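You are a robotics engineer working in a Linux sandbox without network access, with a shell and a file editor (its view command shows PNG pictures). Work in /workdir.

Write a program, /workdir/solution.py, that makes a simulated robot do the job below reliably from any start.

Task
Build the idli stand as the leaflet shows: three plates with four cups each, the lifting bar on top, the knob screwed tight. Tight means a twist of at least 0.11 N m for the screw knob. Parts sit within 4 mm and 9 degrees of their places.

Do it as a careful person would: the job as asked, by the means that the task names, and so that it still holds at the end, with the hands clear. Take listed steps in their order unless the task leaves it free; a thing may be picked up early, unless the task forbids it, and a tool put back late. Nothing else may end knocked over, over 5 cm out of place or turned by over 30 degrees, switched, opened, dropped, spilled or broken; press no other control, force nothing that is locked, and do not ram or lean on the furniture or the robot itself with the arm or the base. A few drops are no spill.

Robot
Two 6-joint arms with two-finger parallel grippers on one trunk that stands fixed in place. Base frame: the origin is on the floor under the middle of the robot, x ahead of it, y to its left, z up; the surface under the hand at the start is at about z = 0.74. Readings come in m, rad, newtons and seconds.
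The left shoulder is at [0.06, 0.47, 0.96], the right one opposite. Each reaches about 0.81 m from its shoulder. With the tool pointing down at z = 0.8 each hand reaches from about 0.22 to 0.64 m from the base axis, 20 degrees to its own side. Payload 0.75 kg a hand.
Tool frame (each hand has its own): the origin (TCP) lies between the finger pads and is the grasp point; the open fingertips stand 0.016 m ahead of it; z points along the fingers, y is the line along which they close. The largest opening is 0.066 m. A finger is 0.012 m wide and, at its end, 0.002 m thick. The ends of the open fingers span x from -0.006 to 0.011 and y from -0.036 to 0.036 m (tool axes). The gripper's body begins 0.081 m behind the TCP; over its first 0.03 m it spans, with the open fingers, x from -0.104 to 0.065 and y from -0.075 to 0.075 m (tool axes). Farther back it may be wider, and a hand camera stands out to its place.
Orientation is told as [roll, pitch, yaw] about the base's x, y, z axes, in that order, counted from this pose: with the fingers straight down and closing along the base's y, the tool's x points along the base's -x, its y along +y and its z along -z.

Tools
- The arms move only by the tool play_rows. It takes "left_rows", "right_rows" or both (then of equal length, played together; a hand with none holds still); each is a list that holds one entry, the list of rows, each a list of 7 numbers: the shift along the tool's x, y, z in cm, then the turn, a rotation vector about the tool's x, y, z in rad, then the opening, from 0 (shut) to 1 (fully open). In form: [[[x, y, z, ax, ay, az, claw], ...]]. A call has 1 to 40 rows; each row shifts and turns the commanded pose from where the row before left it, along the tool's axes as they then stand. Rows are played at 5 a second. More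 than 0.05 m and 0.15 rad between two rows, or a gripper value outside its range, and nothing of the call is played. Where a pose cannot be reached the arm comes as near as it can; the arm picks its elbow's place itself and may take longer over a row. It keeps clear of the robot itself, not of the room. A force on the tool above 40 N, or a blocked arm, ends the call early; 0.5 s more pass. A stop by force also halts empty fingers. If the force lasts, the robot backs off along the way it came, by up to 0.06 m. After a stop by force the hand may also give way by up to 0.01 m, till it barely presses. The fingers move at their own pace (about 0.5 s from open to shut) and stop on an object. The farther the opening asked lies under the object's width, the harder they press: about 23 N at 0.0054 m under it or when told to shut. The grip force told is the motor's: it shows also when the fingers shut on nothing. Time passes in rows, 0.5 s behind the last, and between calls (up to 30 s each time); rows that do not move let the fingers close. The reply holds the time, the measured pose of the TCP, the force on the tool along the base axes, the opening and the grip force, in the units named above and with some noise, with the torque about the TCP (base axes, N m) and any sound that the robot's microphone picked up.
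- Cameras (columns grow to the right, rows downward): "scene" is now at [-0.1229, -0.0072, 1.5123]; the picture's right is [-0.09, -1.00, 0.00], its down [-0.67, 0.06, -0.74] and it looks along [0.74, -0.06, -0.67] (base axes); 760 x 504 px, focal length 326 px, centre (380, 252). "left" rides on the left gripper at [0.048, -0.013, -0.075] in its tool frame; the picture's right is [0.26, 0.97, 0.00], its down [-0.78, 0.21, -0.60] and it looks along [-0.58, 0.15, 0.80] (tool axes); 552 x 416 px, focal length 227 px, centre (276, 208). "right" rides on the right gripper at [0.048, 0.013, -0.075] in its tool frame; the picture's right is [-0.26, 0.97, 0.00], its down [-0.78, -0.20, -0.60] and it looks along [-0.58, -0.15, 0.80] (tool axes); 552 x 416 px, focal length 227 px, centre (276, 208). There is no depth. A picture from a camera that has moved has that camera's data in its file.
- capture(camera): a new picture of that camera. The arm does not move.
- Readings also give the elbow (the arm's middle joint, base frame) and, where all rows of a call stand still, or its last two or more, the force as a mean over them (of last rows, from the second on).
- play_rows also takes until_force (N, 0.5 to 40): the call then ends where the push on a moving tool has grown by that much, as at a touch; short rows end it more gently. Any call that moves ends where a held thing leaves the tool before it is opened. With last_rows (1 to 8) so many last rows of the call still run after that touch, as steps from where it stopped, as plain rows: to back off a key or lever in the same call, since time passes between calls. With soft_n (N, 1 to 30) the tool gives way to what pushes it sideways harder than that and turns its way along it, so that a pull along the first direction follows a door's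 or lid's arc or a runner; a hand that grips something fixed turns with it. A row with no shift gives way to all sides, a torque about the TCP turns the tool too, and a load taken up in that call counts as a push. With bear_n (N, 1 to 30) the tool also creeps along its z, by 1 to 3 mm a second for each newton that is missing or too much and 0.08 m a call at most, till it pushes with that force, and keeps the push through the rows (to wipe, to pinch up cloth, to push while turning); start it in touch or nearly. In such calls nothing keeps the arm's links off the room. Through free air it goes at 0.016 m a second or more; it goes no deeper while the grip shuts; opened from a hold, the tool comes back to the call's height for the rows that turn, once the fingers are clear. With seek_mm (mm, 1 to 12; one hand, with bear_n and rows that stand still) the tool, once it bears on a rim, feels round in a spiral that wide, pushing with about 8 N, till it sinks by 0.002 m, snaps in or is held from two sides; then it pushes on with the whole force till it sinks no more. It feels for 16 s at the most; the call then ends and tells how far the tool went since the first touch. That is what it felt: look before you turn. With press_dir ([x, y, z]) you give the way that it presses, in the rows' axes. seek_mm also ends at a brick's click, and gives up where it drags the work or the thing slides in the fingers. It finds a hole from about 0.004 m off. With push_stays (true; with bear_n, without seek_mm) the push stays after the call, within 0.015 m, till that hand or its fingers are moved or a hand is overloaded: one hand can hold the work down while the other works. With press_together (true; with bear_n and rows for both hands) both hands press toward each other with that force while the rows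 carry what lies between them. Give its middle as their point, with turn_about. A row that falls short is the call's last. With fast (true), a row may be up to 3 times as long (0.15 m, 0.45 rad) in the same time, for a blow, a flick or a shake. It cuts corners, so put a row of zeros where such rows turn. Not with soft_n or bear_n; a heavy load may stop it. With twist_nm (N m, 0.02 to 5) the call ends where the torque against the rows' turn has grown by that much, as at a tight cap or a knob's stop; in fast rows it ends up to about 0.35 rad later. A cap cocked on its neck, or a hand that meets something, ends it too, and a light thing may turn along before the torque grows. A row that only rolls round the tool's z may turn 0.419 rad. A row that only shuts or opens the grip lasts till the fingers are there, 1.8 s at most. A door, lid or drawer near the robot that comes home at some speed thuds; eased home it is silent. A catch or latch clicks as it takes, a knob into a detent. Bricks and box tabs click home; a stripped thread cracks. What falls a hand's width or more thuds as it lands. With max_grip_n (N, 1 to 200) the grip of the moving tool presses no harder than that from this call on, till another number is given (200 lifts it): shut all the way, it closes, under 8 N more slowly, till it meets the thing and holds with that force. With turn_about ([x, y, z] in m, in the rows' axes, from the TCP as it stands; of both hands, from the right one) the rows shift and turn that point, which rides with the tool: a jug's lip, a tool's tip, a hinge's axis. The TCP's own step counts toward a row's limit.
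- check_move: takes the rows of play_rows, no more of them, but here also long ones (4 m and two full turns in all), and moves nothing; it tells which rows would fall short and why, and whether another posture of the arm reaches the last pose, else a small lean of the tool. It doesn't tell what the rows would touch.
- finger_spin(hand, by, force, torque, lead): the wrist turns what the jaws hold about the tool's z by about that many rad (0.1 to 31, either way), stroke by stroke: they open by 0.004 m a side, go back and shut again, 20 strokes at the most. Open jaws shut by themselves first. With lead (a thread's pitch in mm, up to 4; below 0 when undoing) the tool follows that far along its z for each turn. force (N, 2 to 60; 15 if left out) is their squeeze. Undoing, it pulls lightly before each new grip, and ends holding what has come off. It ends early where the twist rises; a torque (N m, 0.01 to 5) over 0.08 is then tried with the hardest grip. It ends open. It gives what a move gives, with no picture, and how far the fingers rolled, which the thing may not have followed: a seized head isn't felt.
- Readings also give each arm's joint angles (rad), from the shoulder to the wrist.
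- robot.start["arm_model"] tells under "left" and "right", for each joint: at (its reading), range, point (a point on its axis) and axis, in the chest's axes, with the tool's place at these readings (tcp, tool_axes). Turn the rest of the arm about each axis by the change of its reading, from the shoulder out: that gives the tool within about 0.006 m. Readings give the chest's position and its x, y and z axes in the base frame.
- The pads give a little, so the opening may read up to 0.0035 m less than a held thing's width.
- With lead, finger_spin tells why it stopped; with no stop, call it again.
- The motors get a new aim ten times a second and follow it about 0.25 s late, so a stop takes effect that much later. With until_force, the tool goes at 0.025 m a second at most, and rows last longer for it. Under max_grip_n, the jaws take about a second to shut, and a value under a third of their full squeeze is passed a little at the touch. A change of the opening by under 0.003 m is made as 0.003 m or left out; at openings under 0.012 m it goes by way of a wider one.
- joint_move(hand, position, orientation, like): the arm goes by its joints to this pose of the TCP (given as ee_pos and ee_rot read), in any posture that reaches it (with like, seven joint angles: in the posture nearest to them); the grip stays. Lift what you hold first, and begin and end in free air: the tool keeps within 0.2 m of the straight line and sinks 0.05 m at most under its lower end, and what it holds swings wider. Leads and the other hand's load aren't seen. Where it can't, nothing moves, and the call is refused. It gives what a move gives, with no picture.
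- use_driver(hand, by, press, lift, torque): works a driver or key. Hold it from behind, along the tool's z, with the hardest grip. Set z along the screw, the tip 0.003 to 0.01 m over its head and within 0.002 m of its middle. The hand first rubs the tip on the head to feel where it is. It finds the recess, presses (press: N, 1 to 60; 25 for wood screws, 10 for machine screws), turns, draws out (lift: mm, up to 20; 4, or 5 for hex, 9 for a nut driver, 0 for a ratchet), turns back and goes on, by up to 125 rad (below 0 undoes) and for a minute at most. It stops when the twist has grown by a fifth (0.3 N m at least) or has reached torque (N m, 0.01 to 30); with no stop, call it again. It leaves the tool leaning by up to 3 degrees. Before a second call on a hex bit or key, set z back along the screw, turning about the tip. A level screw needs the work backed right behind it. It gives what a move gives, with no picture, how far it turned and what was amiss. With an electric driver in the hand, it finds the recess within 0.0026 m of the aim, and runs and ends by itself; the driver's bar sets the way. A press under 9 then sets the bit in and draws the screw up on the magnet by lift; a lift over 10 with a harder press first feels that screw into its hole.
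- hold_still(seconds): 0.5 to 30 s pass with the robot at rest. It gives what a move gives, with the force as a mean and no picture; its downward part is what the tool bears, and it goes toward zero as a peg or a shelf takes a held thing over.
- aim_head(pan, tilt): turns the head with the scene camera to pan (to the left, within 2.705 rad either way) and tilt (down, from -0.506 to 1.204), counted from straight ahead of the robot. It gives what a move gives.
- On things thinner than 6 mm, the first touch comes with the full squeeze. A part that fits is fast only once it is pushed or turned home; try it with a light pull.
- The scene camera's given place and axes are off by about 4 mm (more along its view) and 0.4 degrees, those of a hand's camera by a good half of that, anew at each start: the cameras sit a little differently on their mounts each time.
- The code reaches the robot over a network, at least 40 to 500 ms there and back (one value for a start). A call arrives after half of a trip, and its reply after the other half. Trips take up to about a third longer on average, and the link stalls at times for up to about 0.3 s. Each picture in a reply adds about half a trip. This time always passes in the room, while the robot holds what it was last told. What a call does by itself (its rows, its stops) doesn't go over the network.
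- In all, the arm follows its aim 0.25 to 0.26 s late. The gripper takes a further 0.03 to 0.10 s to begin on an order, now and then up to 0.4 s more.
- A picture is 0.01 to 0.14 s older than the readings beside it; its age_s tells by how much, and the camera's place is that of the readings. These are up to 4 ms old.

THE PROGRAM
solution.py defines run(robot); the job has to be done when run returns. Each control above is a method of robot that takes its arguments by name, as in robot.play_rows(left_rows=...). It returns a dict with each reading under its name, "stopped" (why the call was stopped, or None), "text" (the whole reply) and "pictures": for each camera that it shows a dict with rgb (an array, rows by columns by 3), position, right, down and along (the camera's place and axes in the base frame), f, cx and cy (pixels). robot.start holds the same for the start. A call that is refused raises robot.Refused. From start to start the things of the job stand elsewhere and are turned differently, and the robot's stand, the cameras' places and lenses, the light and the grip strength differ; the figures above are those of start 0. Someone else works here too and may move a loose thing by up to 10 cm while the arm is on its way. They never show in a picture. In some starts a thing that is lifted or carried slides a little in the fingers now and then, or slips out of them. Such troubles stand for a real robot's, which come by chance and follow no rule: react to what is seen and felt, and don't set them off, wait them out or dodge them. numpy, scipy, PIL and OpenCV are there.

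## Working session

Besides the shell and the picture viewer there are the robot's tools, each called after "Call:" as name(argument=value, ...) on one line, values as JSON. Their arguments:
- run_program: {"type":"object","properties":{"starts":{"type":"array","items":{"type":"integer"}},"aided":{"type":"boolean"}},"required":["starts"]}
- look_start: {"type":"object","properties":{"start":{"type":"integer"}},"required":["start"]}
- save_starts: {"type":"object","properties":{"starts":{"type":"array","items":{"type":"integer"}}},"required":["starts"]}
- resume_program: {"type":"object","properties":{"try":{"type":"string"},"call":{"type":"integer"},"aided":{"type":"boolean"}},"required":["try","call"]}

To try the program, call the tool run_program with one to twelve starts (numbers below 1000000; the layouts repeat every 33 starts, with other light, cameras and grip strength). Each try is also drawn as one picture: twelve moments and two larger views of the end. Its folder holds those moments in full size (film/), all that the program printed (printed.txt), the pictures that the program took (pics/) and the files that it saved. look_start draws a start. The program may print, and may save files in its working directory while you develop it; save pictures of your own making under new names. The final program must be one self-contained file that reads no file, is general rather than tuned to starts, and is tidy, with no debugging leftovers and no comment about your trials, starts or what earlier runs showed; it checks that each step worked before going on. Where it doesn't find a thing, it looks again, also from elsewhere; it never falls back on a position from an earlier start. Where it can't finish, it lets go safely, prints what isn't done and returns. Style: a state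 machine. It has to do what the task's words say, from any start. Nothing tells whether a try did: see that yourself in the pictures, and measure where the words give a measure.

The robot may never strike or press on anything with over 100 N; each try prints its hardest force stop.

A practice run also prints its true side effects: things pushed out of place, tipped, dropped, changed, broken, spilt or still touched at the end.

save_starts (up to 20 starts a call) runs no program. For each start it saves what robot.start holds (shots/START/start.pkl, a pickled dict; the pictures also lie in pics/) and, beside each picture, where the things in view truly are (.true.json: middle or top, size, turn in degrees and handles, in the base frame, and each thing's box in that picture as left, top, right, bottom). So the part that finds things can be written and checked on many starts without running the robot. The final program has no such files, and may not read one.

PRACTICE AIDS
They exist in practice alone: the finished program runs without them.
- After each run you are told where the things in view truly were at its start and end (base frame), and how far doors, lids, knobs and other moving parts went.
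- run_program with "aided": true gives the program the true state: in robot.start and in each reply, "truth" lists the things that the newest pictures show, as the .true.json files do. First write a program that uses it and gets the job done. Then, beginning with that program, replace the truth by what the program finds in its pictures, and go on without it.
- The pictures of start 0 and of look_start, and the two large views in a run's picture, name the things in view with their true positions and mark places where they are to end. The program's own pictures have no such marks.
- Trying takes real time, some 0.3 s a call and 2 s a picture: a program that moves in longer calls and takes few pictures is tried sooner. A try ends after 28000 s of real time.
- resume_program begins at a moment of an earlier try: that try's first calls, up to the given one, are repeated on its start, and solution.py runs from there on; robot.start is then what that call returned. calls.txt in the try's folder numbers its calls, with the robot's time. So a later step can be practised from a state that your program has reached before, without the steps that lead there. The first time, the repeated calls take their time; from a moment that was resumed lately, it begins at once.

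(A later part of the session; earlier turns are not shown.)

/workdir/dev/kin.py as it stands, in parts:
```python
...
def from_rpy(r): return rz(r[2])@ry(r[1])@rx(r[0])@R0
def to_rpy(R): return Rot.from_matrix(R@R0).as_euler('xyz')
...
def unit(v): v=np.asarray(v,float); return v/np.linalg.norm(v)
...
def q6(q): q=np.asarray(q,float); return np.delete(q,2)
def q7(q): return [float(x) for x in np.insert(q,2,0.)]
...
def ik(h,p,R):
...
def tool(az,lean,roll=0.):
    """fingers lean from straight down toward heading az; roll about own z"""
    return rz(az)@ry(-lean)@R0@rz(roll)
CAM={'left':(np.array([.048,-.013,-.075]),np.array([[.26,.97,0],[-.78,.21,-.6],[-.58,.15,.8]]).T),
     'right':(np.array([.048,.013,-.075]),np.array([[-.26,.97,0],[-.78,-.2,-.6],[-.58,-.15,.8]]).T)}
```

Call:
run_program(starts=[11], aided=true)

```text
start 11: the program ran to its end; ended at 14 s after 13 calls; force stops 0; side effects: none; picture: runs/004_start11/film.png
truly, at the start (base frame, m): idli stand middle [0.412, 0.013, 0.841], turned -103.0 degrees; idli plate middle [0.523, 0.376, 0.774], turned -90.0 degrees; idli cup middle [0.317, -0.148, 0.765], turned -90.0 degrees; idli cup middle [0.366, -0.387, 0.756], turned 58.0 degrees; idli cup middle [0.278, -0.33, 0.765], turned 16.0 degrees; idli cup middle [0.397, -0.148, 0.765], turned -90.0 degrees; idli plate middle [0.523, 0.204, 0.774], turned -79.0 degrees; idli cup middle [0.404, -0.267, 0.765], turned -119.0 degrees; idli cup middle [0.446, -0.408, 0.756], turned -148.0 degrees; idli cup middle [0.477, -0.148, 0.765], turned -90.0 degrees; idli cup middle [0.477, -0.23, 0.765], turned -90.0 degrees; idli plate middle [0.325, 0.358, 0.774], turned 100.0 degrees; idli cup middle [0.293, -0.233, 0.765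], turned -150.0 degrees; idli cup middle [0.587, -0.129, 0.765], turned 171.0 degrees; idli cup middle [0.624, -0.216, 0.761], turned -49.0 degrees; idli cup middle [0.588, -0.382, 0.761], turned -160.0 degrees
truly, at the end (base frame, m): idli stand middle [0.412, 0.013, 0.841], turned -103.0 degrees; idli plate middle [0.523, 0.376, 0.774], turned -90.0 degrees; idli cup middle [0.317, -0.148, 0.765], turned -90.0 degrees; idli cup middle [0.366, -0.387, 0.756], turned 58.0 degrees; idli cup middle [0.278, -0.33, 0.765], turned 16.0 degrees; idli cup middle [0.397, -0.148, 0.765], turned -90.0 degrees; idli plate middle [0.523, 0.204, 0.774], turned -79.0 degrees; idli cup middle [0.404, -0.267, 0.765], turned -119.0 degrees; idli cup middle [0.446, -0.408, 0.756], turned -148.0 degrees; idli cup middle [0.477, -0.148, 0.765], turned -90.0 degrees; idli cup middle [0.477, -0.23, 0.765], turned -90.0 degrees; idli plate middle [0.325, 0.358, 0.774], turned 100.0 degrees; idli cup middle [0.293, -0.233, 0.765], turned -150.0 degrees; idli cup middle [0.587, -0.129, 0.765], turned 171.0 degrees; idli cup middle [0.624, -0.216, 0.761], turned -49.0 degrees; idli cup middle [0.588, -0.382, 0.761], turned -160.0 degrees
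6, 0.09, 0.12]
left_finger_gap: 0.066
left_grip_force: 0.1
left_joint angles: [0.81, 0.794, 0.0, 0.817, -0.733, 0.998, 1.04]
left_elbow: [0.2363, 0.285, 1.128]
right_ee_pos: [0.2517, -0.5509, 1.0462]
right_ee_rot: [-0.003, 0.014, -0.304]
right_ft_force: [2.2, -0.5, 1.1]
right_wrist_torque: [-0.01, -0.06, -0.04]
right_finger_gap: 0.066
right_grip_force: 0.1
right_joint angles: [-0.394, -0.492, 0.0, 2.084, -0.005, 1.562, -0.093]
right_elbow: [-0.022, -0.436, 1.253]
chest position: [-0.0, -0.0002, 0.96]
chest axes: [[1.0, 0.0, 0.0], [0.0, 1.0, 0.0], [0.0, 0.0, 1.0]]
head pan, tilt: [-0.002, 0.85]
CAP taken ['stopped', 'text', 'taken', 'truth', 'pictures']
refused [0.65, 0.07, 1.0] list index out of range []
CAP taken ['stopped', 'text', 'taken', 'truth', 'pictures']
JM left [0.65 0.07 0.9 ] [ 0.  -0.9  0. ] [ 0.745  1.064  0.605 -0.757  0.885  1.06 ]
clock: 12.4
left_ee_pos: [0.6458, 0.0711, 0.8866]
left_ee_rot: [0.026, -0.873, -0.014]
left_ft_force: [-7.1, 6.6, 0.6]
left_wrist_torque: [0.09, 0.09, 0.1]
left_finger_gap: 0.066
left_grip_force: 0.1
left_joint angles: [0.749, 1.079, 0.0, 0.606, -0.744, 0.901, 1.052]
left_elbow: [0.2739, 0.2711, 1.0491]
right_ee_pos: [0.2515, -0.5508, 1.0461]
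right_ee_rot: [-0.003, 0.014, -0.304]
right_ft_force: [1.9, -0.1, 1.6]
right_wrist_torque: [-0.05, -0.06, -0.04]
right_finger_gap: 0.066
right_grip_force: 0.0
right_joint angles: [-0.394, -0.492, 0.0, 2.086, -0.005, 1.564, -0.093]
right_elbow: [-0.022, -0.436, 1.253]
chest position: [-0.0, -0.0002, 0.96]
chest axes: [[1.0, 0.0, 0.0], [0.0, 1.0, 0.0], [0.0, 0.0, 1.0]]
head pan, tilt: [-0.002, 0.85]
CAP taken ['stopped', 'text', 'taken', 'truth', 'pictures']
JM left [0.45 0.15 1.05] [ 0.  -0.5  0. ] [ 0.828  0.26   1.341 -0.386  1.212  0.904]
clock: 14.4
left_ee_pos: [0.4538, 0.1477, 1.0304]
left_ee_rot: [0.033, -0.476, -0.009]
left_ft_force: [4.6, -4.0, 1.5]
left_wrist_torque: [-0.13, -0.08, -0.04]
left_finger_gap: 0.066
left_grip_force: 0.1
left_joint angles: [0.826, 0.305, 0.0, 1.333, -0.389, 1.213, 0.908]
left_elbow: [0.1601, 0.3621, 1.2279]
right_ee_pos: [0.2513, -0.5507, 1.046]
right_ee_rot: [-0.003, 0.016, -0.304]
right_ft_force: [2.2, -1.3, 0.5]
right_wrist_torque: [-0.07, -0.03, 0.01]
right_finger_gap: 0.066
right_grip_force: 0.0
right_joint angles: [-0.394, -0.492, 0.0, 2.086, -0.003, 1.564, -0.093]
right_elbow: [-0.022, -0.436, 1.253]
chest position: [-0.0, -0.0002, 0.96]
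chest axes: [[1.0, 0.0, 0.0], [0.0, 1.0, 0.0], [0.0, 0.0, 1.0]]
head pan, tilt: [-0.002, 0.85]
```

```bash
cd /workdir; ls -R runs/004_start11 | head -60; head -c 5000 runs/004_start11/printed.txt; cat runs/004_start11/calls.txt
```

```text
runs/004_start11:
calls.txt
film
film.png
log.pkl
pics
printed.txt
solution.py

runs/004_start11/film:
00_0s.png
01_0s.png
02_5s.png
03_5s.png
04_6s.png
05_6s.png
06_7s.png
07_7s.png
08_12s.png
09_12s.png
10_14s.png
11_14s.png

runs/004_start11/pics:
000_left.json
000_left.png
000_right.json
000_right.png
000_scene.json
000_scene.png
005_scene.json
005_scene.png
007_scene.json
007_scene.png
010_left.json
010_left.png
011_left.json
011_left.png
014_left.json
014_left.png
/workdir/runs/004_start11 ['.link', 'solution.py', 'printed.txt', 'pics']
{'stopped': None, 'clock': 0.0, 'left_ee_pos': [0.3502, 0.054, 1.0168], 'left_ee_rot': [0.012, 0.009, 0.0], 'left_ft_force': [0.3, -0.2, -0.3], 'left_wrist_torque': [-0.01, -0.02, -0.01], 'left_finger_gap': 0.066, 'left_grip_force': 0.0, 'left_joint angles': [0.962, 0.572, 0.0, 0.876, 0.002, 1.709, 0.96], 'left_elbow': [0.182, 0.296, 1.1801], 'right_ee_pos': [0.3913, -0.3373, 1.0346], 'right_ee_rot': [-0.003, 0.009, 0.002], 'right_ft_force': [-0.4, 0.3, 0.2], 'right_wrist_torque': [-0.01, -0.01, 0.01], 'right_finger_gap': 0.066, 'right_grip_force': 0.0, 'right_joint angles': [0.38, 0.002, 0.0, 1.655, 0.0, 1.496, 0.379], 'right_elbow': [0.1161, -0.448, 1.2598], 'chest position': [-0.0, -0.0002, 0.96], 'chest axes': [[1.0, 0.0, 0.0], [0.0, 1.0, 0.0], [0.0, 0.0, 1.0]], 'head pan, tilt': [0.051, 0.899], 'truth': [{'name': 'idli stand', 'centre': [0.412, 0.013, 0.841], 'size': [0.14, 0.14, 0.202], 'yaw': -103.0, 'tilt': 0, 'foot_top_z': [0.74, 0.942]}, {'name': 'idli plate', 'centre': [0.523, 0.376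, 0.774], 'size': [0.152, 0.152, 0.05], 'yaw': -90.0, 'tilt': 0, 'foot_top_z': [0.749, 0.799]}, {'name': 'idli cup', 'centre': [0.317, -0.148, 0.765], 'size': [0.049, 0.049, 0.032], 'yaw': -90.0, 'tilt': 0, 'foot_top_z': [0.749, 0.781]}, {'name': 'idli cup', 'centre': [0.366, -0.387, 0.756], 'size': [0.049, 0.049, 0.032], 'yaw': 58.0, 'tilt': 0, 'foot_top_z': [0.74, 0.772]}, {'name': 'idli cup', 'centre': [0.278, -0.33, 0.765], 'size': [0.049, 0.049, 0.032], 'yaw': 16.0, 'tilt': 0, 'foot_top_z': [0.749, 0.781]}, {'name': 'idli cup', 'centre': [0.397, -0.148, 0.765], 'size': [0.049, 0.049, 0.032], 'yaw': -90.0, 'tilt': 0, 'foot_top_z': [0.749, 0.781]}, {'name': 'idli plate', 'centre': [0.523, 0.204, 0.774], 'size': [0.152, 0.152, 0.05], 'yaw': -79.0, 'tilt': 0, 'foot_top_z': [0.749, 0.799]}, {'name': 'idli cup', 'centre': [0.404, -0.267, 0.765], 'size': [0.049, 0.049, 0.032], 'yaw': -119.0, 'tilt': 0, 'foot_top_z': [0.749, 0.781]}, {'name': 'idli cup', 'centre': [0.446, -0.408, 0.756], 'size': [0.049, 0.049, 0.032], 'yaw': -148.0, 'tilt': 0, 'foot_top_z': [0.74, 0.772]}, {'name': 'idli cup', 'centre': [0.477, -0.148, 0.765], 'size': [0.049, 0.049, 0.032], 'yaw': -90.0, 'tilt': 0, 'foot_top_z': [0.749, 0.781]}, {'name': 'idli cup', 'centre': [0.477, -0.23, 0.765], 'size': [0.049, 0.049, 0.032], 'yaw': -90.0, 'tilt': 0, 'foot_top_z': [0.749, 0.781]}, {'name': 'idli plate', 'centre': [0.325, 0.358, 0.774], 'size': [0.152, 0.152, 0.05], 'yaw': 100.0, 'tilt': 0, 'foot_top_z': [0.749, 0.799]}, {'name': 'idli cup', 'centre': [0.293, -0.233, 0.765], 'size': [0.049, 0.049, 0.032], 'yaw': -150.0, 'tilt': 0, 'foot_top_z': [0.749, 0.781]}, {'name': 'idli cup', 'centre': [0.587, -0.129, 0.765], 'size': [0.049, 0.049, 0.032], 'yaw': 171.0, 'tilt': 0, 'foot_top_z': [0.749, 0.781]}, {'name':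 'idli cup', 'centre': [0.624, -0.216, 0.761], 'size': [0.049, 0.049, 0.032], 'yaw': -49.0, 'tilt': 63, 'foot_top_z': [0.723, 0.799]}, {'name': 'idli cup', 'centre': [0.588, -0.382, 0.761], 'size': [0.049, 0.049, 0.032], 'yaw': -160.0, 'tilt': 63, 'foot_top_z': [0.723, 0.799]}]}
JM left [0.3  0.1  1.05] [0. 0. 0.] [ 0.995  0.285  1.222 -0.     1.634  0.995]
clock: 1.2
left_ee_pos: [0.3031, 0.0983, 1.0334]
left_ee_rot: [0.031, 0.019, 0.002]
left_ft_force: [3.9, -6.3, 1.4]
left_wrist_torque: [0.14, 0.05, -0.02]
left_finger_gap: 0.066
left_grip_force: 0.0
left_joint angles: [0.991, 0.323, 0.0, 1.222, 0.0, 1.635, 0.991]
left_elbow: [0.1428, 0.3431, 1.226]
right_ee_pos: [0.3913, -0.3373, 1.0345]
right_ee_rot: [-0.003, 0.009, 0.002]
right_ft_force: [0.9, 0.4, 0.4]
right_wrist_torque: [-0.08, 0.05, 0.0]
right_finger_gap: 0.066
right_grip_force: 0.0
right_joint angles: [0.38, 0.002, 0.0, 1.655, 0.0, 1.496, 0.379]
right_elbow: [0.1161, -0.448, 1.2598]
chest position: [-0.0, -0.0002, 0.96]
chest axes: [[1.0, 0.0, 0.0], [0.0, 1.0, 0.0], [0.0, 0.0, 1.0]]
head pan, tilt: [0.051, 0.899]
JM left [0.25 0.55 1.05] [0.  0.  0.3] [-0.399 -0.508  2.082 -0.     1.567 -0.099]
clock: 3.6
left_ee_pos: [0.2512, 0.549, 1.0473]
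left_ee_rot: [-0.003, 0.017, 0.293]
left_ft_force: [3.0, 1.0, 2.7]
left_wrist_torque: [-0.04, 0.09, -0.05]
left_finger_gap: 0.066
left_grip_force: 0.1
left_joint angles: [-0.393, -0.492, 0.0, 2.082, 0.002, 1.569, -0.099]
left_elbow: [-0.0231, 0.436, 1.2522]
right_ee_pos: [0.3912, -0.3374, 1.0344]
right_ee_rot: [-0.003, 0.011, 0.0]
right_ft_force: [0.7, 0.8, 1.2]
right_wrist_torque: [-0.04, 0.08, -0.01]
right_finger_gap: 0.066
right_grip_force: 0.2
right_joint angles: [0.38, 0.002, 0.0, 1.656, 0.0, 1.496, 0.379]
right_elbow: [0.1161, -0.448, 1.2598]
chest position: [-0.0, -0.0002, 0.96]
chest axes: [[1.0, 0.0, 0.0], [0.0, 1.0, 0.0], [0.0, 0.0, 1.0]]
head pan, tilt: [0.051, 0.899]
JM right [ 0.25 -0.55  1.05] [ 0.   0.  -0.3] [-0.399 -0.508  2.082  0.     1.567 -0.099]
clock: 5.4
left_ee_pos: [0.2507, 0.5494, 1.047]
left_ee_rot: [-0.002, 0.017, 0.297]
left_ft_force: [2.0, 0.9, 1.6]1 1.2 s joint_move
2 3.6 s joint_move
3 5.4 s joint_move
4 5.5 s capture
5 6.8 s aim_head
6 7.0 s capture
7 9.3 s joint_move
8 10.7 s joint_move
9 10.9 s capture
10 11.1 s capture
11 12.4 s joint_move
12 12.5 s capture
13 14.4 s joint_move
```

View /workdir/runs/004_start11/film.png

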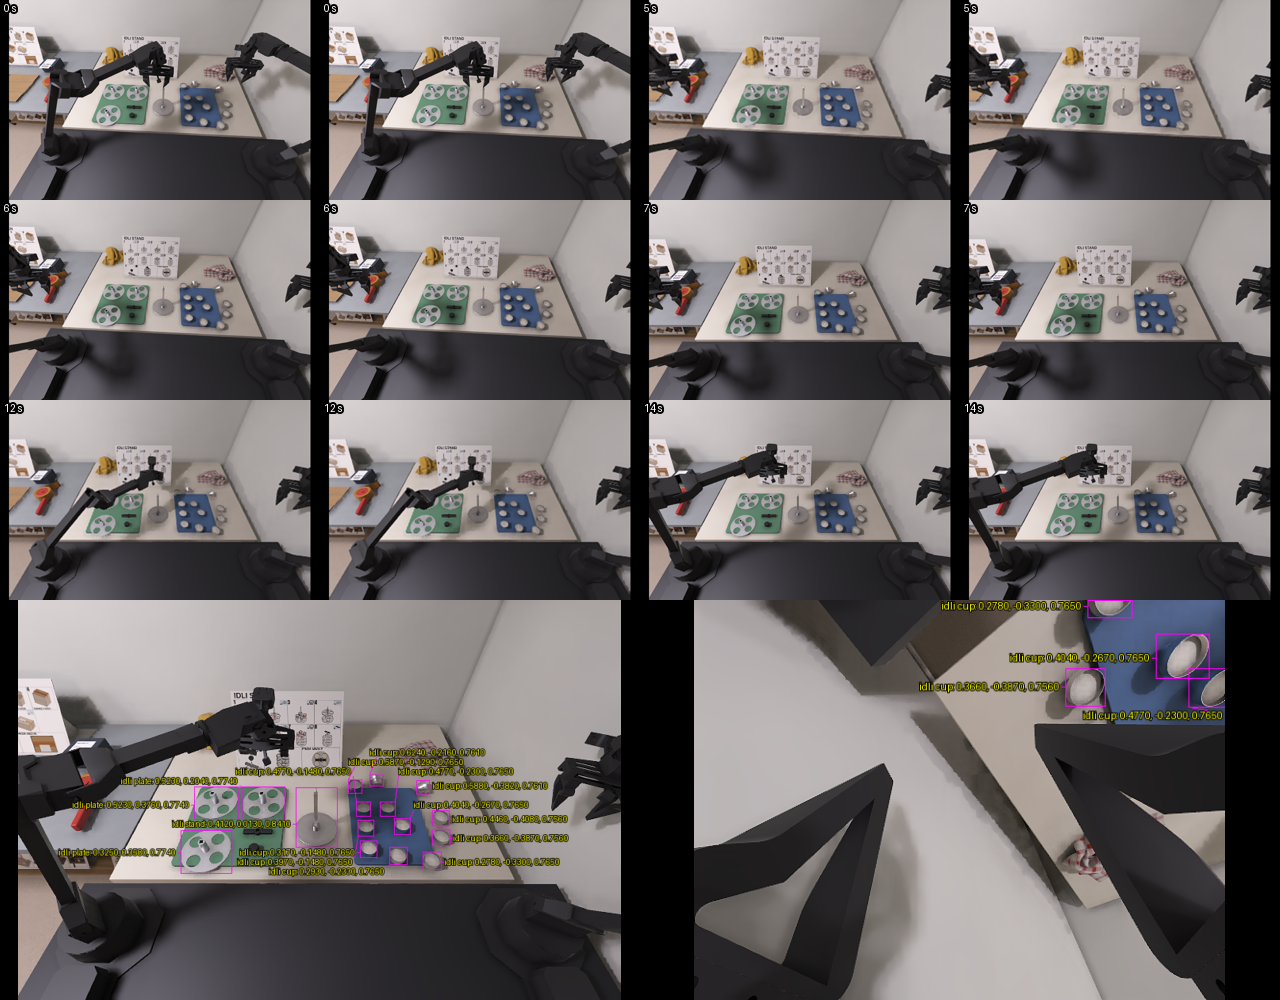

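```bash
cd /workdir; python3 -c "
from PIL import Image
W=Image.new('RGB',(1656,1248))
Image.open('runs/004_start11/pics/014_left.png').rotate(180).resize((1656,1248),Image.LANCZOS).save('tmp/a.png')
Image.open('runs/004_start11/pics/007_scene.png').crop((170,100,590,360)).resize((1680,1040),Image.LANCZOS).save('tmp/b.png')
"
```

```text
(no output)
```

View /workdir/tmp/a.png

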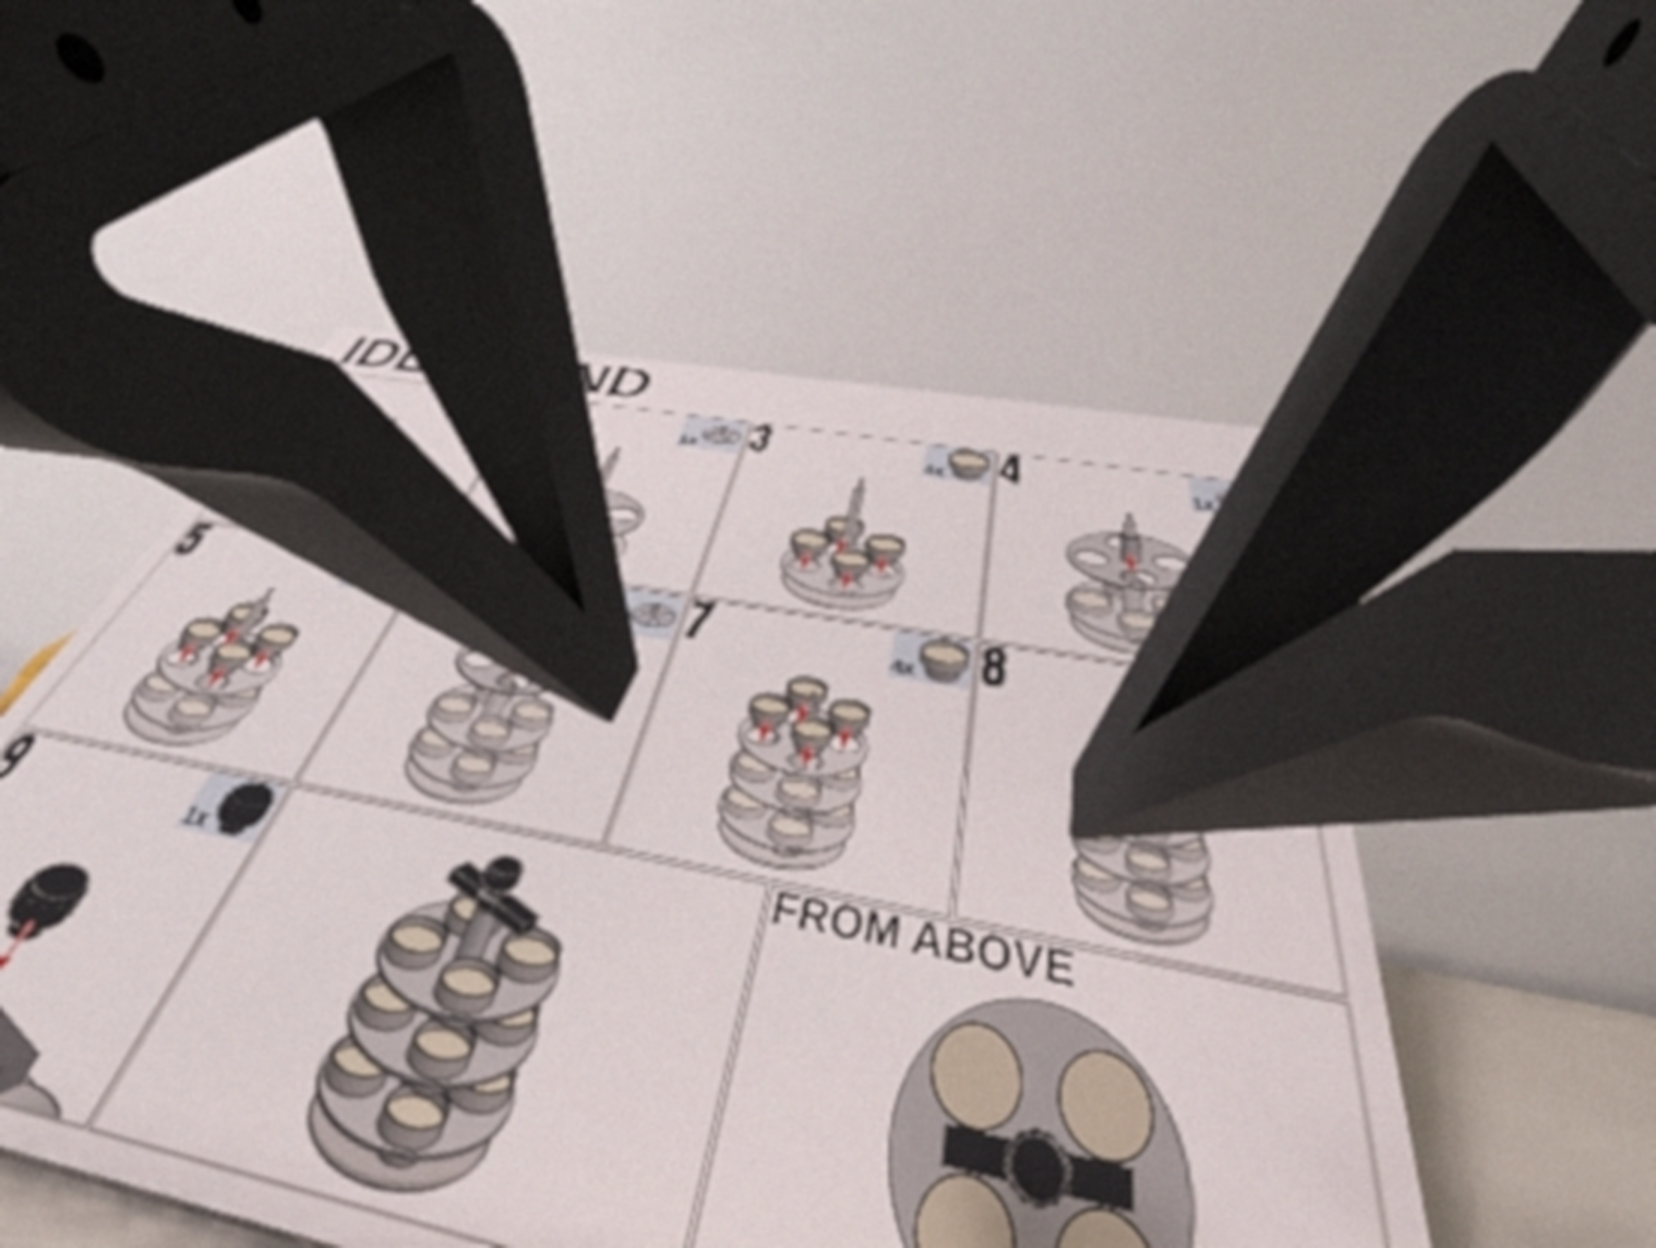

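View /workdir/tmp/b.png

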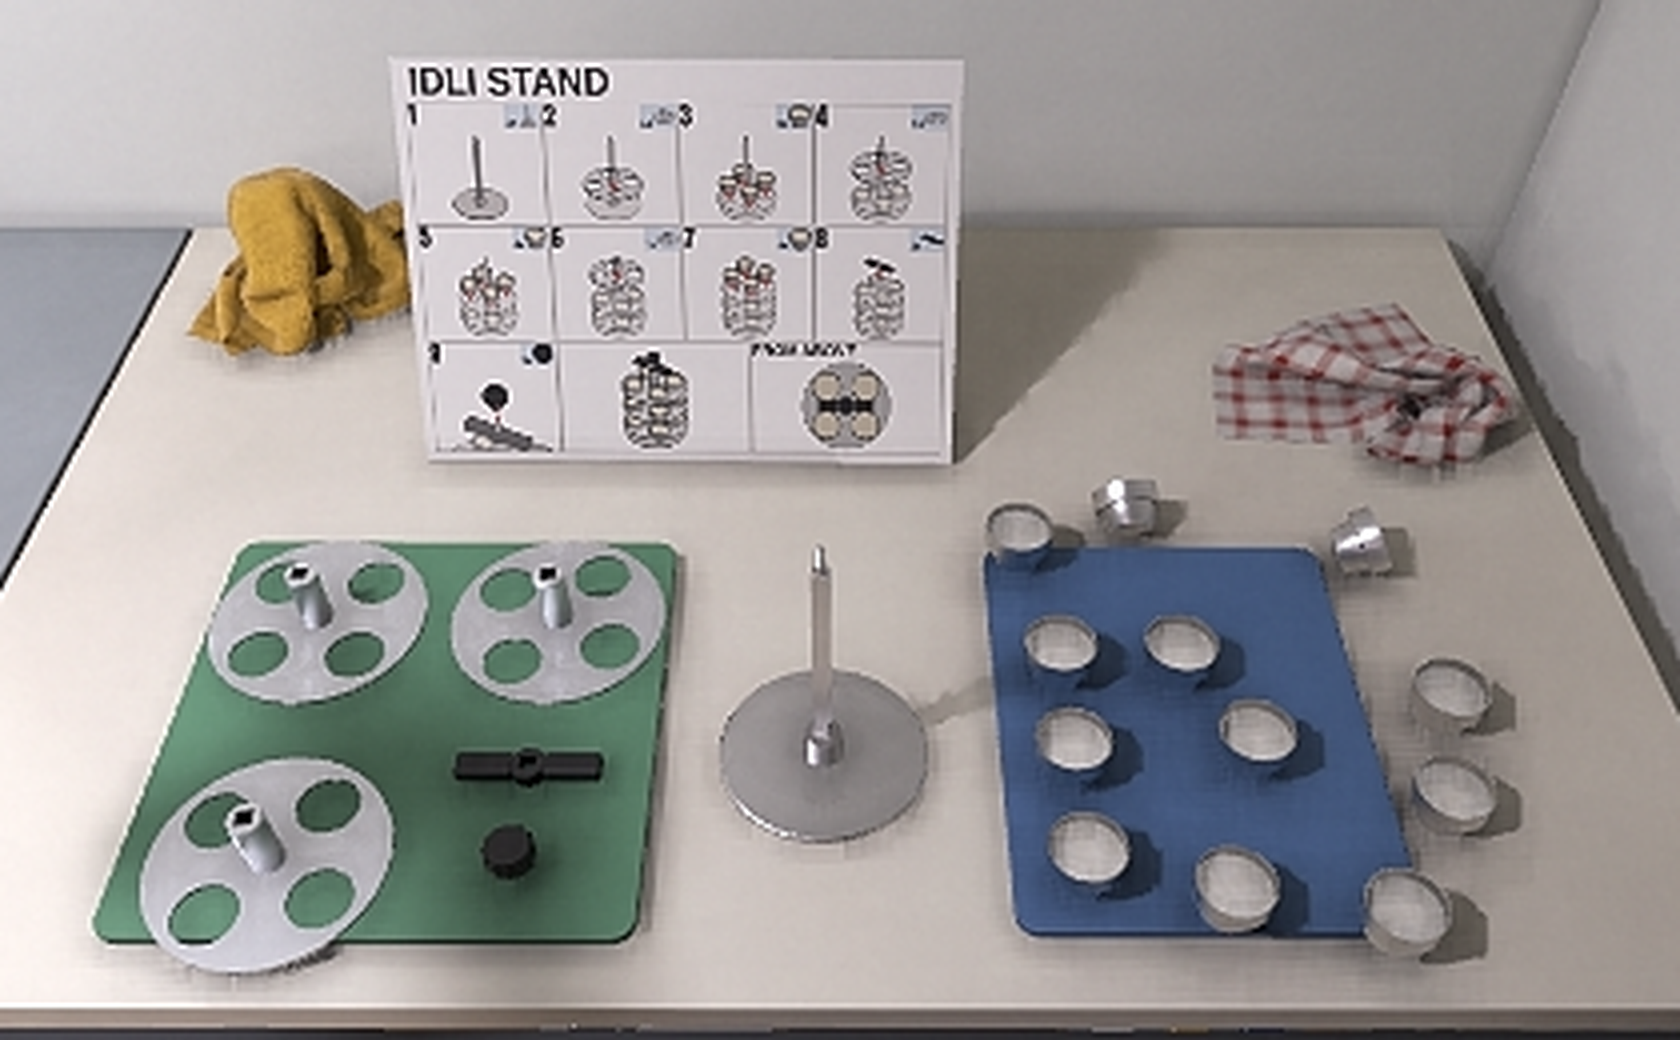

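```bash
cd /workdir; cat > dev/ex.py <<'E'
import pickle,numpy as np
from kin import *
np.set_printoptions(precision=4,suppress=True,linewidth=200)
class Ex:
    def __init__(s,robot):
        s.r=robot;s.last=robot.start;s.log=[]
    def pose(s,h): return np.array(s.last[h+'_ee_pos']),from_rpy(s.last[h+'_ee_rot'])
    def q(s,h): return q6(s.last[h+'_joint angles'])
    def show(s,h,tag=''):
        r=s.last;print(tag,h,r['clock'],r[h+'_ee_pos'],r[h+'_ee_rot'],'F',r[h+'_ft_force'],'T',r[h+'_wrist_torque'],'gap',r[h+'_finger_gap'],r[h+'_grip_force'],r['stopped'])
    def jm(s,h,p,R,like=None):
        q=ik(h,p,R)
        if not q: print('no ik',p);return
        if like is not None: q.sort(key=lambda x:np.abs(x-like).sum())
        try: s.last=s.r.joint_move(hand=h,position=[float(x) for x in p],orientation=[float(x) for x in to_rpy(R)],like=q7(q[0]))
        except Exception as e: print('refused',p,e,q);return
        s.show(h,'JM %s'%np.round(p,3));return s.last
    def rows(s,h,rows,**k):
        s.last=s.r.play_rows(**{h+'_rows':[[[float(x) for x in r] for r in rows]]},**k);s.show(h,'ROWS');return s.last
    def cap(s,c,tag=''):
        r=s.r.capture(camera=c);p=r['pictures'][c];s.log.append(dict(cam=c,tag=tag,pic=p,truth=r.get('truth'),read={k:v for k,v in s.last.items() if k not in('pictures','truth','text','arm_model')}));return p
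    def look(s,h,target,az,lean,dist,tag='',roll=0):
        R=tool(az,lean,roll);cp,cR=CAM[h];d=-cp+np.array([0,0,.0]);al=R@unit(cR[:,2]+unit(d))
        p=np.array(target)-dist*al-R@cp
        if s.jm(h,p,R): s.cap(h,tag)
    def save(s): pickle.dump(s.log,open('log.pkl','wb'))
E
cat > solution.py <<'E'
import sys,os,pickle,time
sys.path.insert(0,'/workdir/dev')
from ex import *
def run(robot):
    e=Ex(robot)
    e.jm('left',[.3,.1,1.05],tool(0,0))
    r=e.rows('left',[[0,0,0,0,0,0,1]]);print(r['text'],r['pictures'].keys())
    e.rows('left',[[0,0,0,0,0,0,1]])
    e.rows('left',[[0,0,.5,0,0,0,1]])
    e.rows('left',[[0,0,-.5,0,0,0,1]])
    e.rows('left',[[0,0,-.1,0,0,0,1]])
    e.rows('left',[[0,0,-.1,0,0,0,1]])
    e.rows('left',[[0,0,-.1,0,0,0,1]])
    e.rows('left',[[0,0,-.1,0,0,0,1]])
    e.rows('left',[[0,0,-.1,0,0,0,1]])
    e.rows('left',[[0,0,-.1,0,0,0,1]])
    e.jm('left',[.3,.25,1.0],tool(0,0))
    P=[.573,.154,.77]
    e.look('left',P,-.5,.3,.2,'plate')
    e.look('left',P,-.5,.0,.16,'plate')
    e.look('left',P,-.5,.6,.16,'plate')
    B=[.45,.15,.755]
    e.look('left',B,-.6,0,.16,'bar')
    e.look('left',B,-.6,-.4,.16,'bar')
    e.look('left',B,-.6,.6,.15,'bar')
    K=[.385,.155,.765]
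    e.look('left',K,-.6,.3,.15,'knob')
    e.look('left',K,-.6,.7,.15,'knob')
    e.jm('left',[.4,.15,.95],tool(-.8,.7))
    S=np.array([.528,-.048,.74])
    e.look('left',S+[0,0,.1],-.8,.9,.22,'stand')
    e.look('left',S+[0,0,.03],-.8,.9,.18,'stand')
    e.look('left',S+[0,0,.17],-.8,.9,.17,'stand')
    e.look('left',S+[0,0,.18],-.8,.9,.125,'stand')
    e.look('left',S+[0,0,.18],-.8,.5,.135,'stand')
    e.jm('left',[.3,.25,1.0],tool(0,0))
    C=[.381,-.35,.765]
    e.look('right',C,0,0,.15,'cup')
    e.look('right',C,0,-.4,.15,'cup')
    e.look('right',C,0,.5,.15,'cup')
    C=[.49,-.447,.756]
    e.look('right',C,0,.7,.15,'cup')
    C=[.303,-.21,.761]
    e.look('right',C,.6,.0,.16,'tip')
    e.look('right',C,.6,-.4,.16,'tip')
    e.look('right',C,1.6,.3,.16,'tip')
    e.jm('right',[.35,-.2,1.0],tool(0,0))
    e.jm('right',[.35,-.1,1.0],tool(0,0))
    e.jm('left',[.35,.12,1.02],tool(-1.57,1.0))
    e.cap('left','grip');e.cap('scene','grip')
    e.jm('right',[.35,-.1,1.0],tool(1.57,0))
    e.cap('left','grip');e.cap('scene','grip')
    e.save()
E
```

```text
(no output)
```

Call:
run_program(starts=[0], aided=true)

```text
start 0: the program ran to its end; ended at 80 s after 62 calls; force stops 1, the hardest at 58 N; side effects: idli knob on the floor; idli cup0 is still touched; picture: runs/005_start0/film.png
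truly, at the start (base frame, m): idli stand middle [0.528, -0.048, 0.841], turned 83.0 degrees; idli plate middle [0.651, 0.338, 0.774], turned -86.0 degrees; idli cup middle [0.303, -0.21, 0.761], turned 62.0 degrees; idli cup middle [0.367, -0.28, 0.765], turned -90.0 degrees; idli cup middle [0.381, -0.35, 0.765], turned 8.0 degrees; idli cup middle [0.508, -0.191, 0.765], turned -23.0 degrees; idli plate middle [0.573, 0.154, 0.774], turned -79.0 degrees; idli cup middle [0.49, -0.447, 0.756], turned -16.0 degrees; idli cup middle [0.447, -0.362, 0.765], turned -90.0 degrees; idli cup middle [0.47, -0.266, 0.765], turned 169.0 degrees; idli cup middle [0.38, -0.43, 0.756], turned -177.0 degrees; idli plate middle [0.415, 0.38, 0.774], turned -119.0 degrees; idli cup middle [0.527, -0.362, 0.765], turned -90.0 degrees; idli cup middle [0.694, -0.252, 0.756], turned 81.0 degrees; idli cup middle [0.607, -0.28, 0.765], turned -90.0 degrees; idli cup middle [0.749, -0.346, 0.756], turned -20.0 degrees
truly, at the end (base frame, m): idli stand middle [0.537, -0.016, 0.841], turned 87.0 degrees; idli plate middle [0.651, 0.338, 0.774], turned -86.0 degrees; idli cup middle [0.174, -0.037, 0.072], turned -64.0 degrees; idli cup middle [0.358, -0.133, 0.765], turned -127.0 degrees; idli cup middle [0.315, -0.23, 0.765], turned 116.0 degrees; idli cup middle [0.508, -0.123, 0.765], turned -48.0 degrees; idli plate middle [0.573, 0.154, 0.774], turned -78.0 degrees; idli cup middle [0.49, -0.447, 0.756], turned -16.0 degrees; idli cup middle [0.397, -0.256, 0.765], turned -75.0 degrees; idli cup middle [0.442, -0.176, 0.765], turned 145.0 degrees; idli cup middle [0.446, -0.504, 0.756], turned 171.0 degrees; idli plate middle [0.415, 0.38, 0.774], turned -119.0 degrees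; idli cup middle [0.455, -0.285, 0.765], turned -115.0 degrees; idli cup middle [0.694, -0.252, 0.756], turned 81.0 degrees; idli cup middle [0.561, -0.245, 0.765], turned -115.0 degrees; idli cup middle [0.749, -0.346, 0.756], turned -20.0 degrees
1.8] T [0.06, 0.11, -0.02] gap 0.066 0.1 None
JM [0.456 0.006 0.774] left 40.0 [0.4497, 0.0105, 0.7654] [0.002, -0.871, -0.808] F [-3.9, 3.9, 2.8] T [0.05, 0.12, -0.03] gap 0.066 0.1 None
JM [0.464 0.    0.913] left 42.3 [0.4585, 0.0046, 0.8784] [0.002, -0.841, -0.81] F [0.7, -0.8, -3.0] T [-0.12, -0.03, -0.01] gap 0.066 0.1 None
JM [ 0.5   -0.027  0.92 ] left 44.1 [0.4962, -0.0249, 0.9097] [0.003, -0.882, -0.805] F [-5.0, 6.7, -0.3] T [-0.08, -0.11, -0.01] gap 0.066 0.1 None
JM [ 0.495 -0.024  0.938] left 46.6 [0.492, -0.0225, 0.9273] [0.0, -0.482, -0.801] F [-8.3, 7.9, -1.7] T [-0.08, -0.08, -0.01] gap 0.066 0.1 None
JM [0.3  0.25 1.  ] left 49.4 [0.3019, 0.2478, 0.9902] [0.017, 0.016, -0.009] F [3.3, -4.3, -0.4] T [-0.09, -0.1, -0.02] gap 0.066 0.0 None
JM [ 0.345 -0.341  0.813] right 51.5 [0.3458, -0.3421, 0.8126] [-0.004, 0.002, 0.0] F [0.6, -1.1, 1.7] T [-0.04, 0.16, 0.0] gap 0.066 0.1 None
JM [ 0.367 -0.341  0.823] right 53.5 [0.3636, -0.3421, 0.8198] [-0.009, 0.405, 0.0] F [-4.8, -1.3, 1.4] T [0.0, -0.16, 0.0] gap 0.066 0.0 None
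JM [ 0.327 -0.341  0.79 ] right 56.8 [0.3237, -0.3428, 0.7818] [-0.009, -0.476, 0.002] F [3.2, 2.6, -2.0] T [0.12, 0.07, 0.03] gap 0.066 0.0 None
JM [ 0.432 -0.438  0.769] right 59.7 [0.4271, -0.4365, 0.7671] [-0.005, -0.686, 0.007] F [-2.3, 0.1, 3.0] T [0.01, 0.14, -0.04] gap 0.066 0.0 None
JM [ 0.263 -0.224  0.817] right 62.0 [0.3988, -0.3441, 0.7658] [0.08, -0.454, 0.155] F [1.0, -0.2, 1.6] T [-0.03, 0.14, -0.02] gap 0.066 0.1 stopped (right hand): the force on the tool passed its limit at 58 N (the readings are from after the stop); the commanded pose is now the measured one
JM [ 0.284 -0.21   0.828] right 65.0 [0.2821, -0.2135, 0.825] [0.002, 0.407, 0.597] F [-2.4, -2.7, 0.1] T [0.1, -0.08, -0.02] gap 0.066 0.1 None
JM [ 0.294 -0.266  0.802] right 67.8 [0.2897, -0.2676, 0.7938] [0.029, -0.286, 1.592] F [3.6, 1.2, -2.3] T [-0.05, 0.14, 0.03] gap 0.066 0.1 None
JM [ 0.35 -0.2   1.  ] right 71.0 [0.3499, -0.2016, 0.9818] [-0.028, 0.031, 0.0] F [0.8, -0.1, -2.0] T [0.13, -0.09, 0.0] gap 0.066 0.0 None
JM [ 0.35 -0.1   1.  ] right 72.4 [0.3498, -0.1027, 0.9938] [-0.009, 0.007, 0.002] F [-3.4, -4.2, -2.0] T [0.11, -0.05, 0.01] gap 0.066 0.0 None
JM [0.35 0.12 1.02] left 75.2 [0.3484, 0.1199, 1.0192] [-0.002, -0.991, -1.574] F [1.1, -0.2, 2.3] T [-0.02, 0.08, -0.12] gap 0.066 0.1 None
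JM [ 0.35 -0.1   1.  ] right 78.4 [0.3498, -0.1014, 0.9939] [0.009, 0.012, 1.568] F [-0.4, 0.0, 0.7] T [-0.07, 0.06, -0.04] gap 0.066 0.1 None
```

```bash
cd /workdir; cat runs/005*/printed.txt; ls runs/005*/pics | grep png
```

```text
JM [0.3  0.1  1.05] left 1.6 [0.3013, 0.096, 1.0315] [0.038, 0.025, 0.0] F [4.4, -6.0, 2.3] T [0.11, 0.06, 0.03] gap 0.066 0.0 None
ROWS left 2.6 [0.301, 0.0969, 1.0314] [0.04, 0.025, -0.002] F [3.6, -6.0, 2.0] T [0.11, 0.06, 0.01] gap 0.066 0.0 None
clock: 2.6
left_ee_pos: [0.301, 0.0969, 1.0314]
left_ee_rot: [0.04, 0.025, -0.002]
left_ft_force: [3.6, -6.0, 2.0]
left_mean force: [4.41, -7.16, 2.2]
left_wrist_torque: [0.11, 0.06, 0.01]
left_finger_gap: 0.066
left_grip_force: 0.0
left_joint angles: [0.998, 0.33, 0.0, 1.218, 0.0, 1.641, 0.995]
left_elbow: [0.1431, 0.3412, 1.2239]
right_ee_pos: [0.4058, -0.4038, 1.0759]
right_ee_rot: [-0.002, 0.009, 0.0]
right_ft_force: [-0.8, -1.0, -0.4]
right_mean force: [-0.02, 0.55, 0.07]
right_wrist_torque: [-0.03, 0.04, -0.05]
right_finger_gap: 0.066
right_grip_force: 0.1
right_joint angles: [0.19, -0.017, 0.0, 1.541, 0.0, 1.628, 0.188]
right_elbow: [0.1129, -0.4599, 1.2611]
left joints allow a turn about the tool's z of: [4.014, -1.92]
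chest position: [-0.0002, -0.0001, 0.96]
chest axes: [[1.0, 0.0, 0.0], [0.0, 1.0, 0.0], [0.0, 0.0, 1.0]]
head pan, tilt: [-0.087, 0.737] dict_keys([])
ROWS left 3.7 [0.301, 0.0971, 1.0315] [0.04, 0.025, 0.0] F [3.7, -5.4, 2.1] T [0.13, 0.05, 0.0] gap 0.066 0.1 None
ROWS left 4.7 [0.3009, 0.0972, 1.0275] [0.038, 0.025, 0.0] F [5.1, -6.5, 1.8] T [0.1, 0.08, 0.03] gap 0.066 0.1 None
ROWS left 5.9 [0.3004, 0.0981, 1.0277] [0.044, 0.026, 0.0] F [0.5, -0.8, -1.8] T [-0.14, -0.08, 0.05] gap 0.066 0.1 None
ROWS left 6.9 [0.3003, 0.0986, 1.0287] [0.045, 0.028, 0.0] F [0.1, 0.5, -2.9] T [-0.13, -0.09, 0.03] gap 0.066 0.1 None
ROWS left 7.9 [0.3001, 0.0991, 1.0293] [0.045, 0.028, 0.0] F [0.6, 0.0, -3.1] T [-0.11, -0.09, 0.01] gap 0.066 0.0 None
ROWS left 9.0 [0.3001, 0.0988, 1.031] [0.043, 0.028, 0.0] F [0.1, 0.5, -2.5] T [-0.07, -0.08, 0.01] gap 0.066 0.0 None
ROWS left 10.0 [0.3001, 0.0989, 1.0316] [0.043, 0.028, 0.0] F [-0.2, 0.1, -3.2] T [-0.09, -0.09, 0.0] gap 0.066 0.0 None
ROWS left 11.2 [0.3002, 0.0991, 1.0332] [0.043, 0.028, 0.0] F [-1.0, 1.3, -3.5] T [-0.1, -0.09, 0.03] gap 0.066 0.1 None
ROWS left 12.3 [0.3003, 0.0988, 1.035] [0.042, 0.026, 0.0] F [-0.9, 1.2, -3.4] T [-0.09, -0.11, 0.01] gap 0.066 0.1 None
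JM [0.3  0.25 1.  ] left 14.1 [0.3007, 0.2479, 0.9908] [0.025, 0.025, -0.002] F [4.2, -4.1, 0.6] T [0.1, 0.11, 0.01] gap 0.066 0.0 None
JM [0.489 0.181 0.836] left 15.8 [0.4819, 0.184, 0.8298] [0.0, -0.274, -0.494] F [-4.9, 2.8, 0.9] T [0.06, 0.11, 0.04] gap 0.066 0.1 None
JM [0.532 0.164 0.826] left 18.1 [0.5282, 0.1662, 0.8186] [0.002, 0.016, -0.501] F [-8.4, 4.9, 0.0] T [-0.03, -0.11, -0.03] gap 0.066 0.2 None
JM [0.511 0.176 0.793] left 20.9 [0.5051, 0.1821, 0.7684] [0.005, -0.548, -0.496] F [3.8, -3.2, -3.4] T [0.08, 0.12, 0.05] gap 0.066 0.0 None
JM [0.41  0.164 0.811] left 23.3 [0.4025, 0.1731, 0.7867] [0.009, 0.047, -0.593] F [-1.2, 0.8, -3.2] T [-0.07, -0.12, 0.0] gap 0.066 0.1 None
JM [0.431 0.15  0.822] left 25.7 [0.4274, 0.1522, 0.8164] [0.007, 0.415, -0.597] F [-7.4, 6.5, 0.8] T [-0.05, -0.12, 0.05] gap 0.066 0.0 None
JM [0.398 0.174 0.774] left 29.2 [0.3952, 0.1723, 0.7644] [-0.002, -0.576, -0.604] F [3.4, -4.0, 0.4] T [-0.13, 0.21, -0.04] gap 0.066 0.1 None
JM [0.34  0.175 0.8  ] left 31.9 [0.3335, 0.1833, 0.7821] [0.009, -0.256, -0.605] F [0.4, 1.4, -4.4] T [-0.11, -0.08, 0.02] gap 0.066 0.1 None
JM [0.332 0.18  0.778] left 34.2 [0.3326, 0.1792, 0.7782] [-0.004, -0.695, -0.601] F [2.3, -1.2, 3.0] T [0.07, 0.15, -0.04] gap 0.066 0.1 None
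JM [0.4  0.15 0.95] left 36.5 [0.3951, 0.1525, 0.9273] [-0.005, -0.649, -0.799] F [-0.1, 0.9, -2.9] T [-0.1, -0.05, 0.04] gap 0.066 0.0 None
JM [0.425 0.031 0.847] left 38.1 [0.4209, 0.0359, 0.8394] [-0.003, -0.874, -0.803] F [-2.5, 4.2, 1.8] T [0.06, 0.11, -0.02] gap 0.066 0.1 None
JM [0.456 0.006 0.774] left 40.0 [0.4497, 0.0105, 0.7654] [0.002, -0.871, -0.808] F [-3.9, 3.9, 2.8] T [0.05, 0.12, -0.03] gap 0.066 0.1 None
JM [0.464 0.    0.913] left 42.3 [0.4585, 0.0046, 0.8784] [0.002, -0.841, -0.81] F [0.7, -0.8, -3.0] T [-0.12, -0.03, -0.01] gap 0.066 0.1 None
JM [ 0.5   -0.027  0.92 ] left 44.1 [0.4962, -0.0249, 0.9097] [0.003, -0.882, -0.805] F [-5.0, 6.7, -0.3] T [-0.08, -0.11, -0.01] gap 0.066 0.1 None
JM [ 0.495 -0.024  0.938] left 46.6 [0.492, -0.0225, 0.9273] [0.0, -0.482, -0.801] F [-8.3, 7.9, -1.7] T [-0.08, -0.08, -0.01] gap 0.066 0.1 None
JM [0.3  0.25 1.  ] left 49.4 [0.3019, 0.2478, 0.9902] [0.017, 0.016, -0.009] F [3.3, -4.3, -0.4] T [-0.09, -0.1, -0.02] gap 0.066 0.0 None
JM [ 0.345 -0.341  0.813] right 51.5 [0.3458, -0.3421, 0.8126] [-0.004, 0.002, 0.0] F [0.6, -1.1, 1.7] T [-0.04, 0.16, 0.0] gap 0.066 0.1 None
JM [ 0.367 -0.341  0.823] right 53.5 [0.3636, -0.3421, 0.8198] [-0.009, 0.405, 0.0] F [-4.8, -1.3, 1.4] T [0.0, -0.16, 0.0] gap 0.066 0.0 None
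JM [ 0.327 -0.341  0.79 ] right 56.8 [0.3237, -0.3428, 0.7818] [-0.009, -0.476, 0.002] F [3.2, 2.6, -2.0] T [0.12, 0.07, 0.03] gap 0.066 0.0 None
JM [ 0.432 -0.438  0.769] right 59.7 [0.4271, -0.4365, 0.7671] [-0.005, -0.686, 0.007] F [-2.3, 0.1, 3.0] T [0.01, 0.14, -0.04] gap 0.066 0.0 None
JM [ 0.263 -0.224  0.817] right 62.0 [0.3988, -0.3441, 0.7658] [0.08, -0.454, 0.155] F [1.0, -0.2, 1.6] T [-0.03, 0.14, -0.02] gap 0.066 0.1 stopped (right hand): the force on the tool passed its limit at 58 N (the readings are from after the stop); the commanded pose is now the measured one
JM [ 0.284 -0.21   0.828] right 65.0 [0.2821, -0.2135, 0.825] [0.002, 0.407, 0.597] F [-2.4, -2.7, 0.1] T [0.1, -0.08, -0.02] gap 0.066 0.1 None
JM [ 0.294 -0.266  0.802] right 67.8 [0.2897, -0.2676, 0.7938] [0.029, -0.286, 1.592] F [3.6, 1.2, -2.3] T [-0.05, 0.14, 0.03] gap 0.066 0.1 None
JM [ 0.35 -0.2   1.  ] right 71.0 [0.3499, -0.2016, 0.9818] [-0.028, 0.031, 0.0] F [0.8, -0.1, -2.0] T [0.13, -0.09, 0.0] gap 0.066 0.0 None
JM [ 0.35 -0.1   1.  ] right 72.4 [0.3498, -0.1027, 0.9938] [-0.009, 0.007, 0.002] F [-3.4, -4.2, -2.0] T [0.11, -0.05, 0.01] gap 0.066 0.0 None
JM [0.35 0.12 1.02] left 75.2 [0.3484, 0.1199, 1.0192] [-0.002, -0.991, -1.574] F [1.1, -0.2, 2.3] T [-0.02, 0.08, -0.12] gap 0.066 0.1 None
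JM [ 0.35 -0.1   1.  ] right 78.4 [0.3498, -0.1014, 0.9939] [0.009, 0.012, 1.568] F [-0.4, 0.0, 0.7] T [-0.07, 0.06, -0.04] gap 0.066 0.1 None
000_left.png
000_right.png
000_scene.png
016_left.png
019_left.png
021_left.png
024_left.png
026_left.png
029_left.png
031_left.png
034_left.png
037_left.png
040_left.png
042_left.png
044_left.png
047_left.png
050_right.png
053_right.png
055_right.png
058_right.png
060_right.png
063_right.png
066_right.png
071_left.png
072_scene.png
074_left.png
075_scene.png
```

```bash
cd /workdir; cat > dev/mont.py <<'E'
import sys
from PIL import Image,ImageDraw
def mont(files,out,cols=3,scale=1.,rot=True):
    ims=[]
    for f in files:
        m=Image.open(f).convert('RGB')
        if rot and 'scene' not in f and m.size==(552,416): m=m.rotate(180)
        if scale!=1: m=m.resize((int(m.width*scale),int(m.height*scale)),Image.LANCZOS)
        ImageDraw.Draw(m).text((3,3),f.split('/')[-1],fill=(255,255,0));ims.append(m)
    w=max(m.width for m in ims);h=max(m.height for m in ims)
    W=Image.new('RGB',(w*cols,h*((len(ims)+cols-1)//cols)))
    for i,m in enumerate(ims): W.paste(m,((i%cols)*w,(i//cols)*h))
    W.save(out)
if __name__=='__main__': mont(sys.argv[4:],sys.argv[1],int(sys.argv[2]),float(sys.argv[3]))
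E
cd runs/005_start0/pics; python3 /workdir/dev/mont.py /workdir/tmp/a.png 3 1 016_left.png 019_left.png 021_left.png 024_left.png 026_left.png 029_left.png 031_left.png 034_left.png 037_left.png; python3 /workdir/dev/mont.py /workdir/tmp/b.png 3 1 040_left.png 042_left.png 044_left.png 047_left.png 050_right.png 053_right.png 055_right.png 071_left.png 074_left.png
```

```text
(no output)
```

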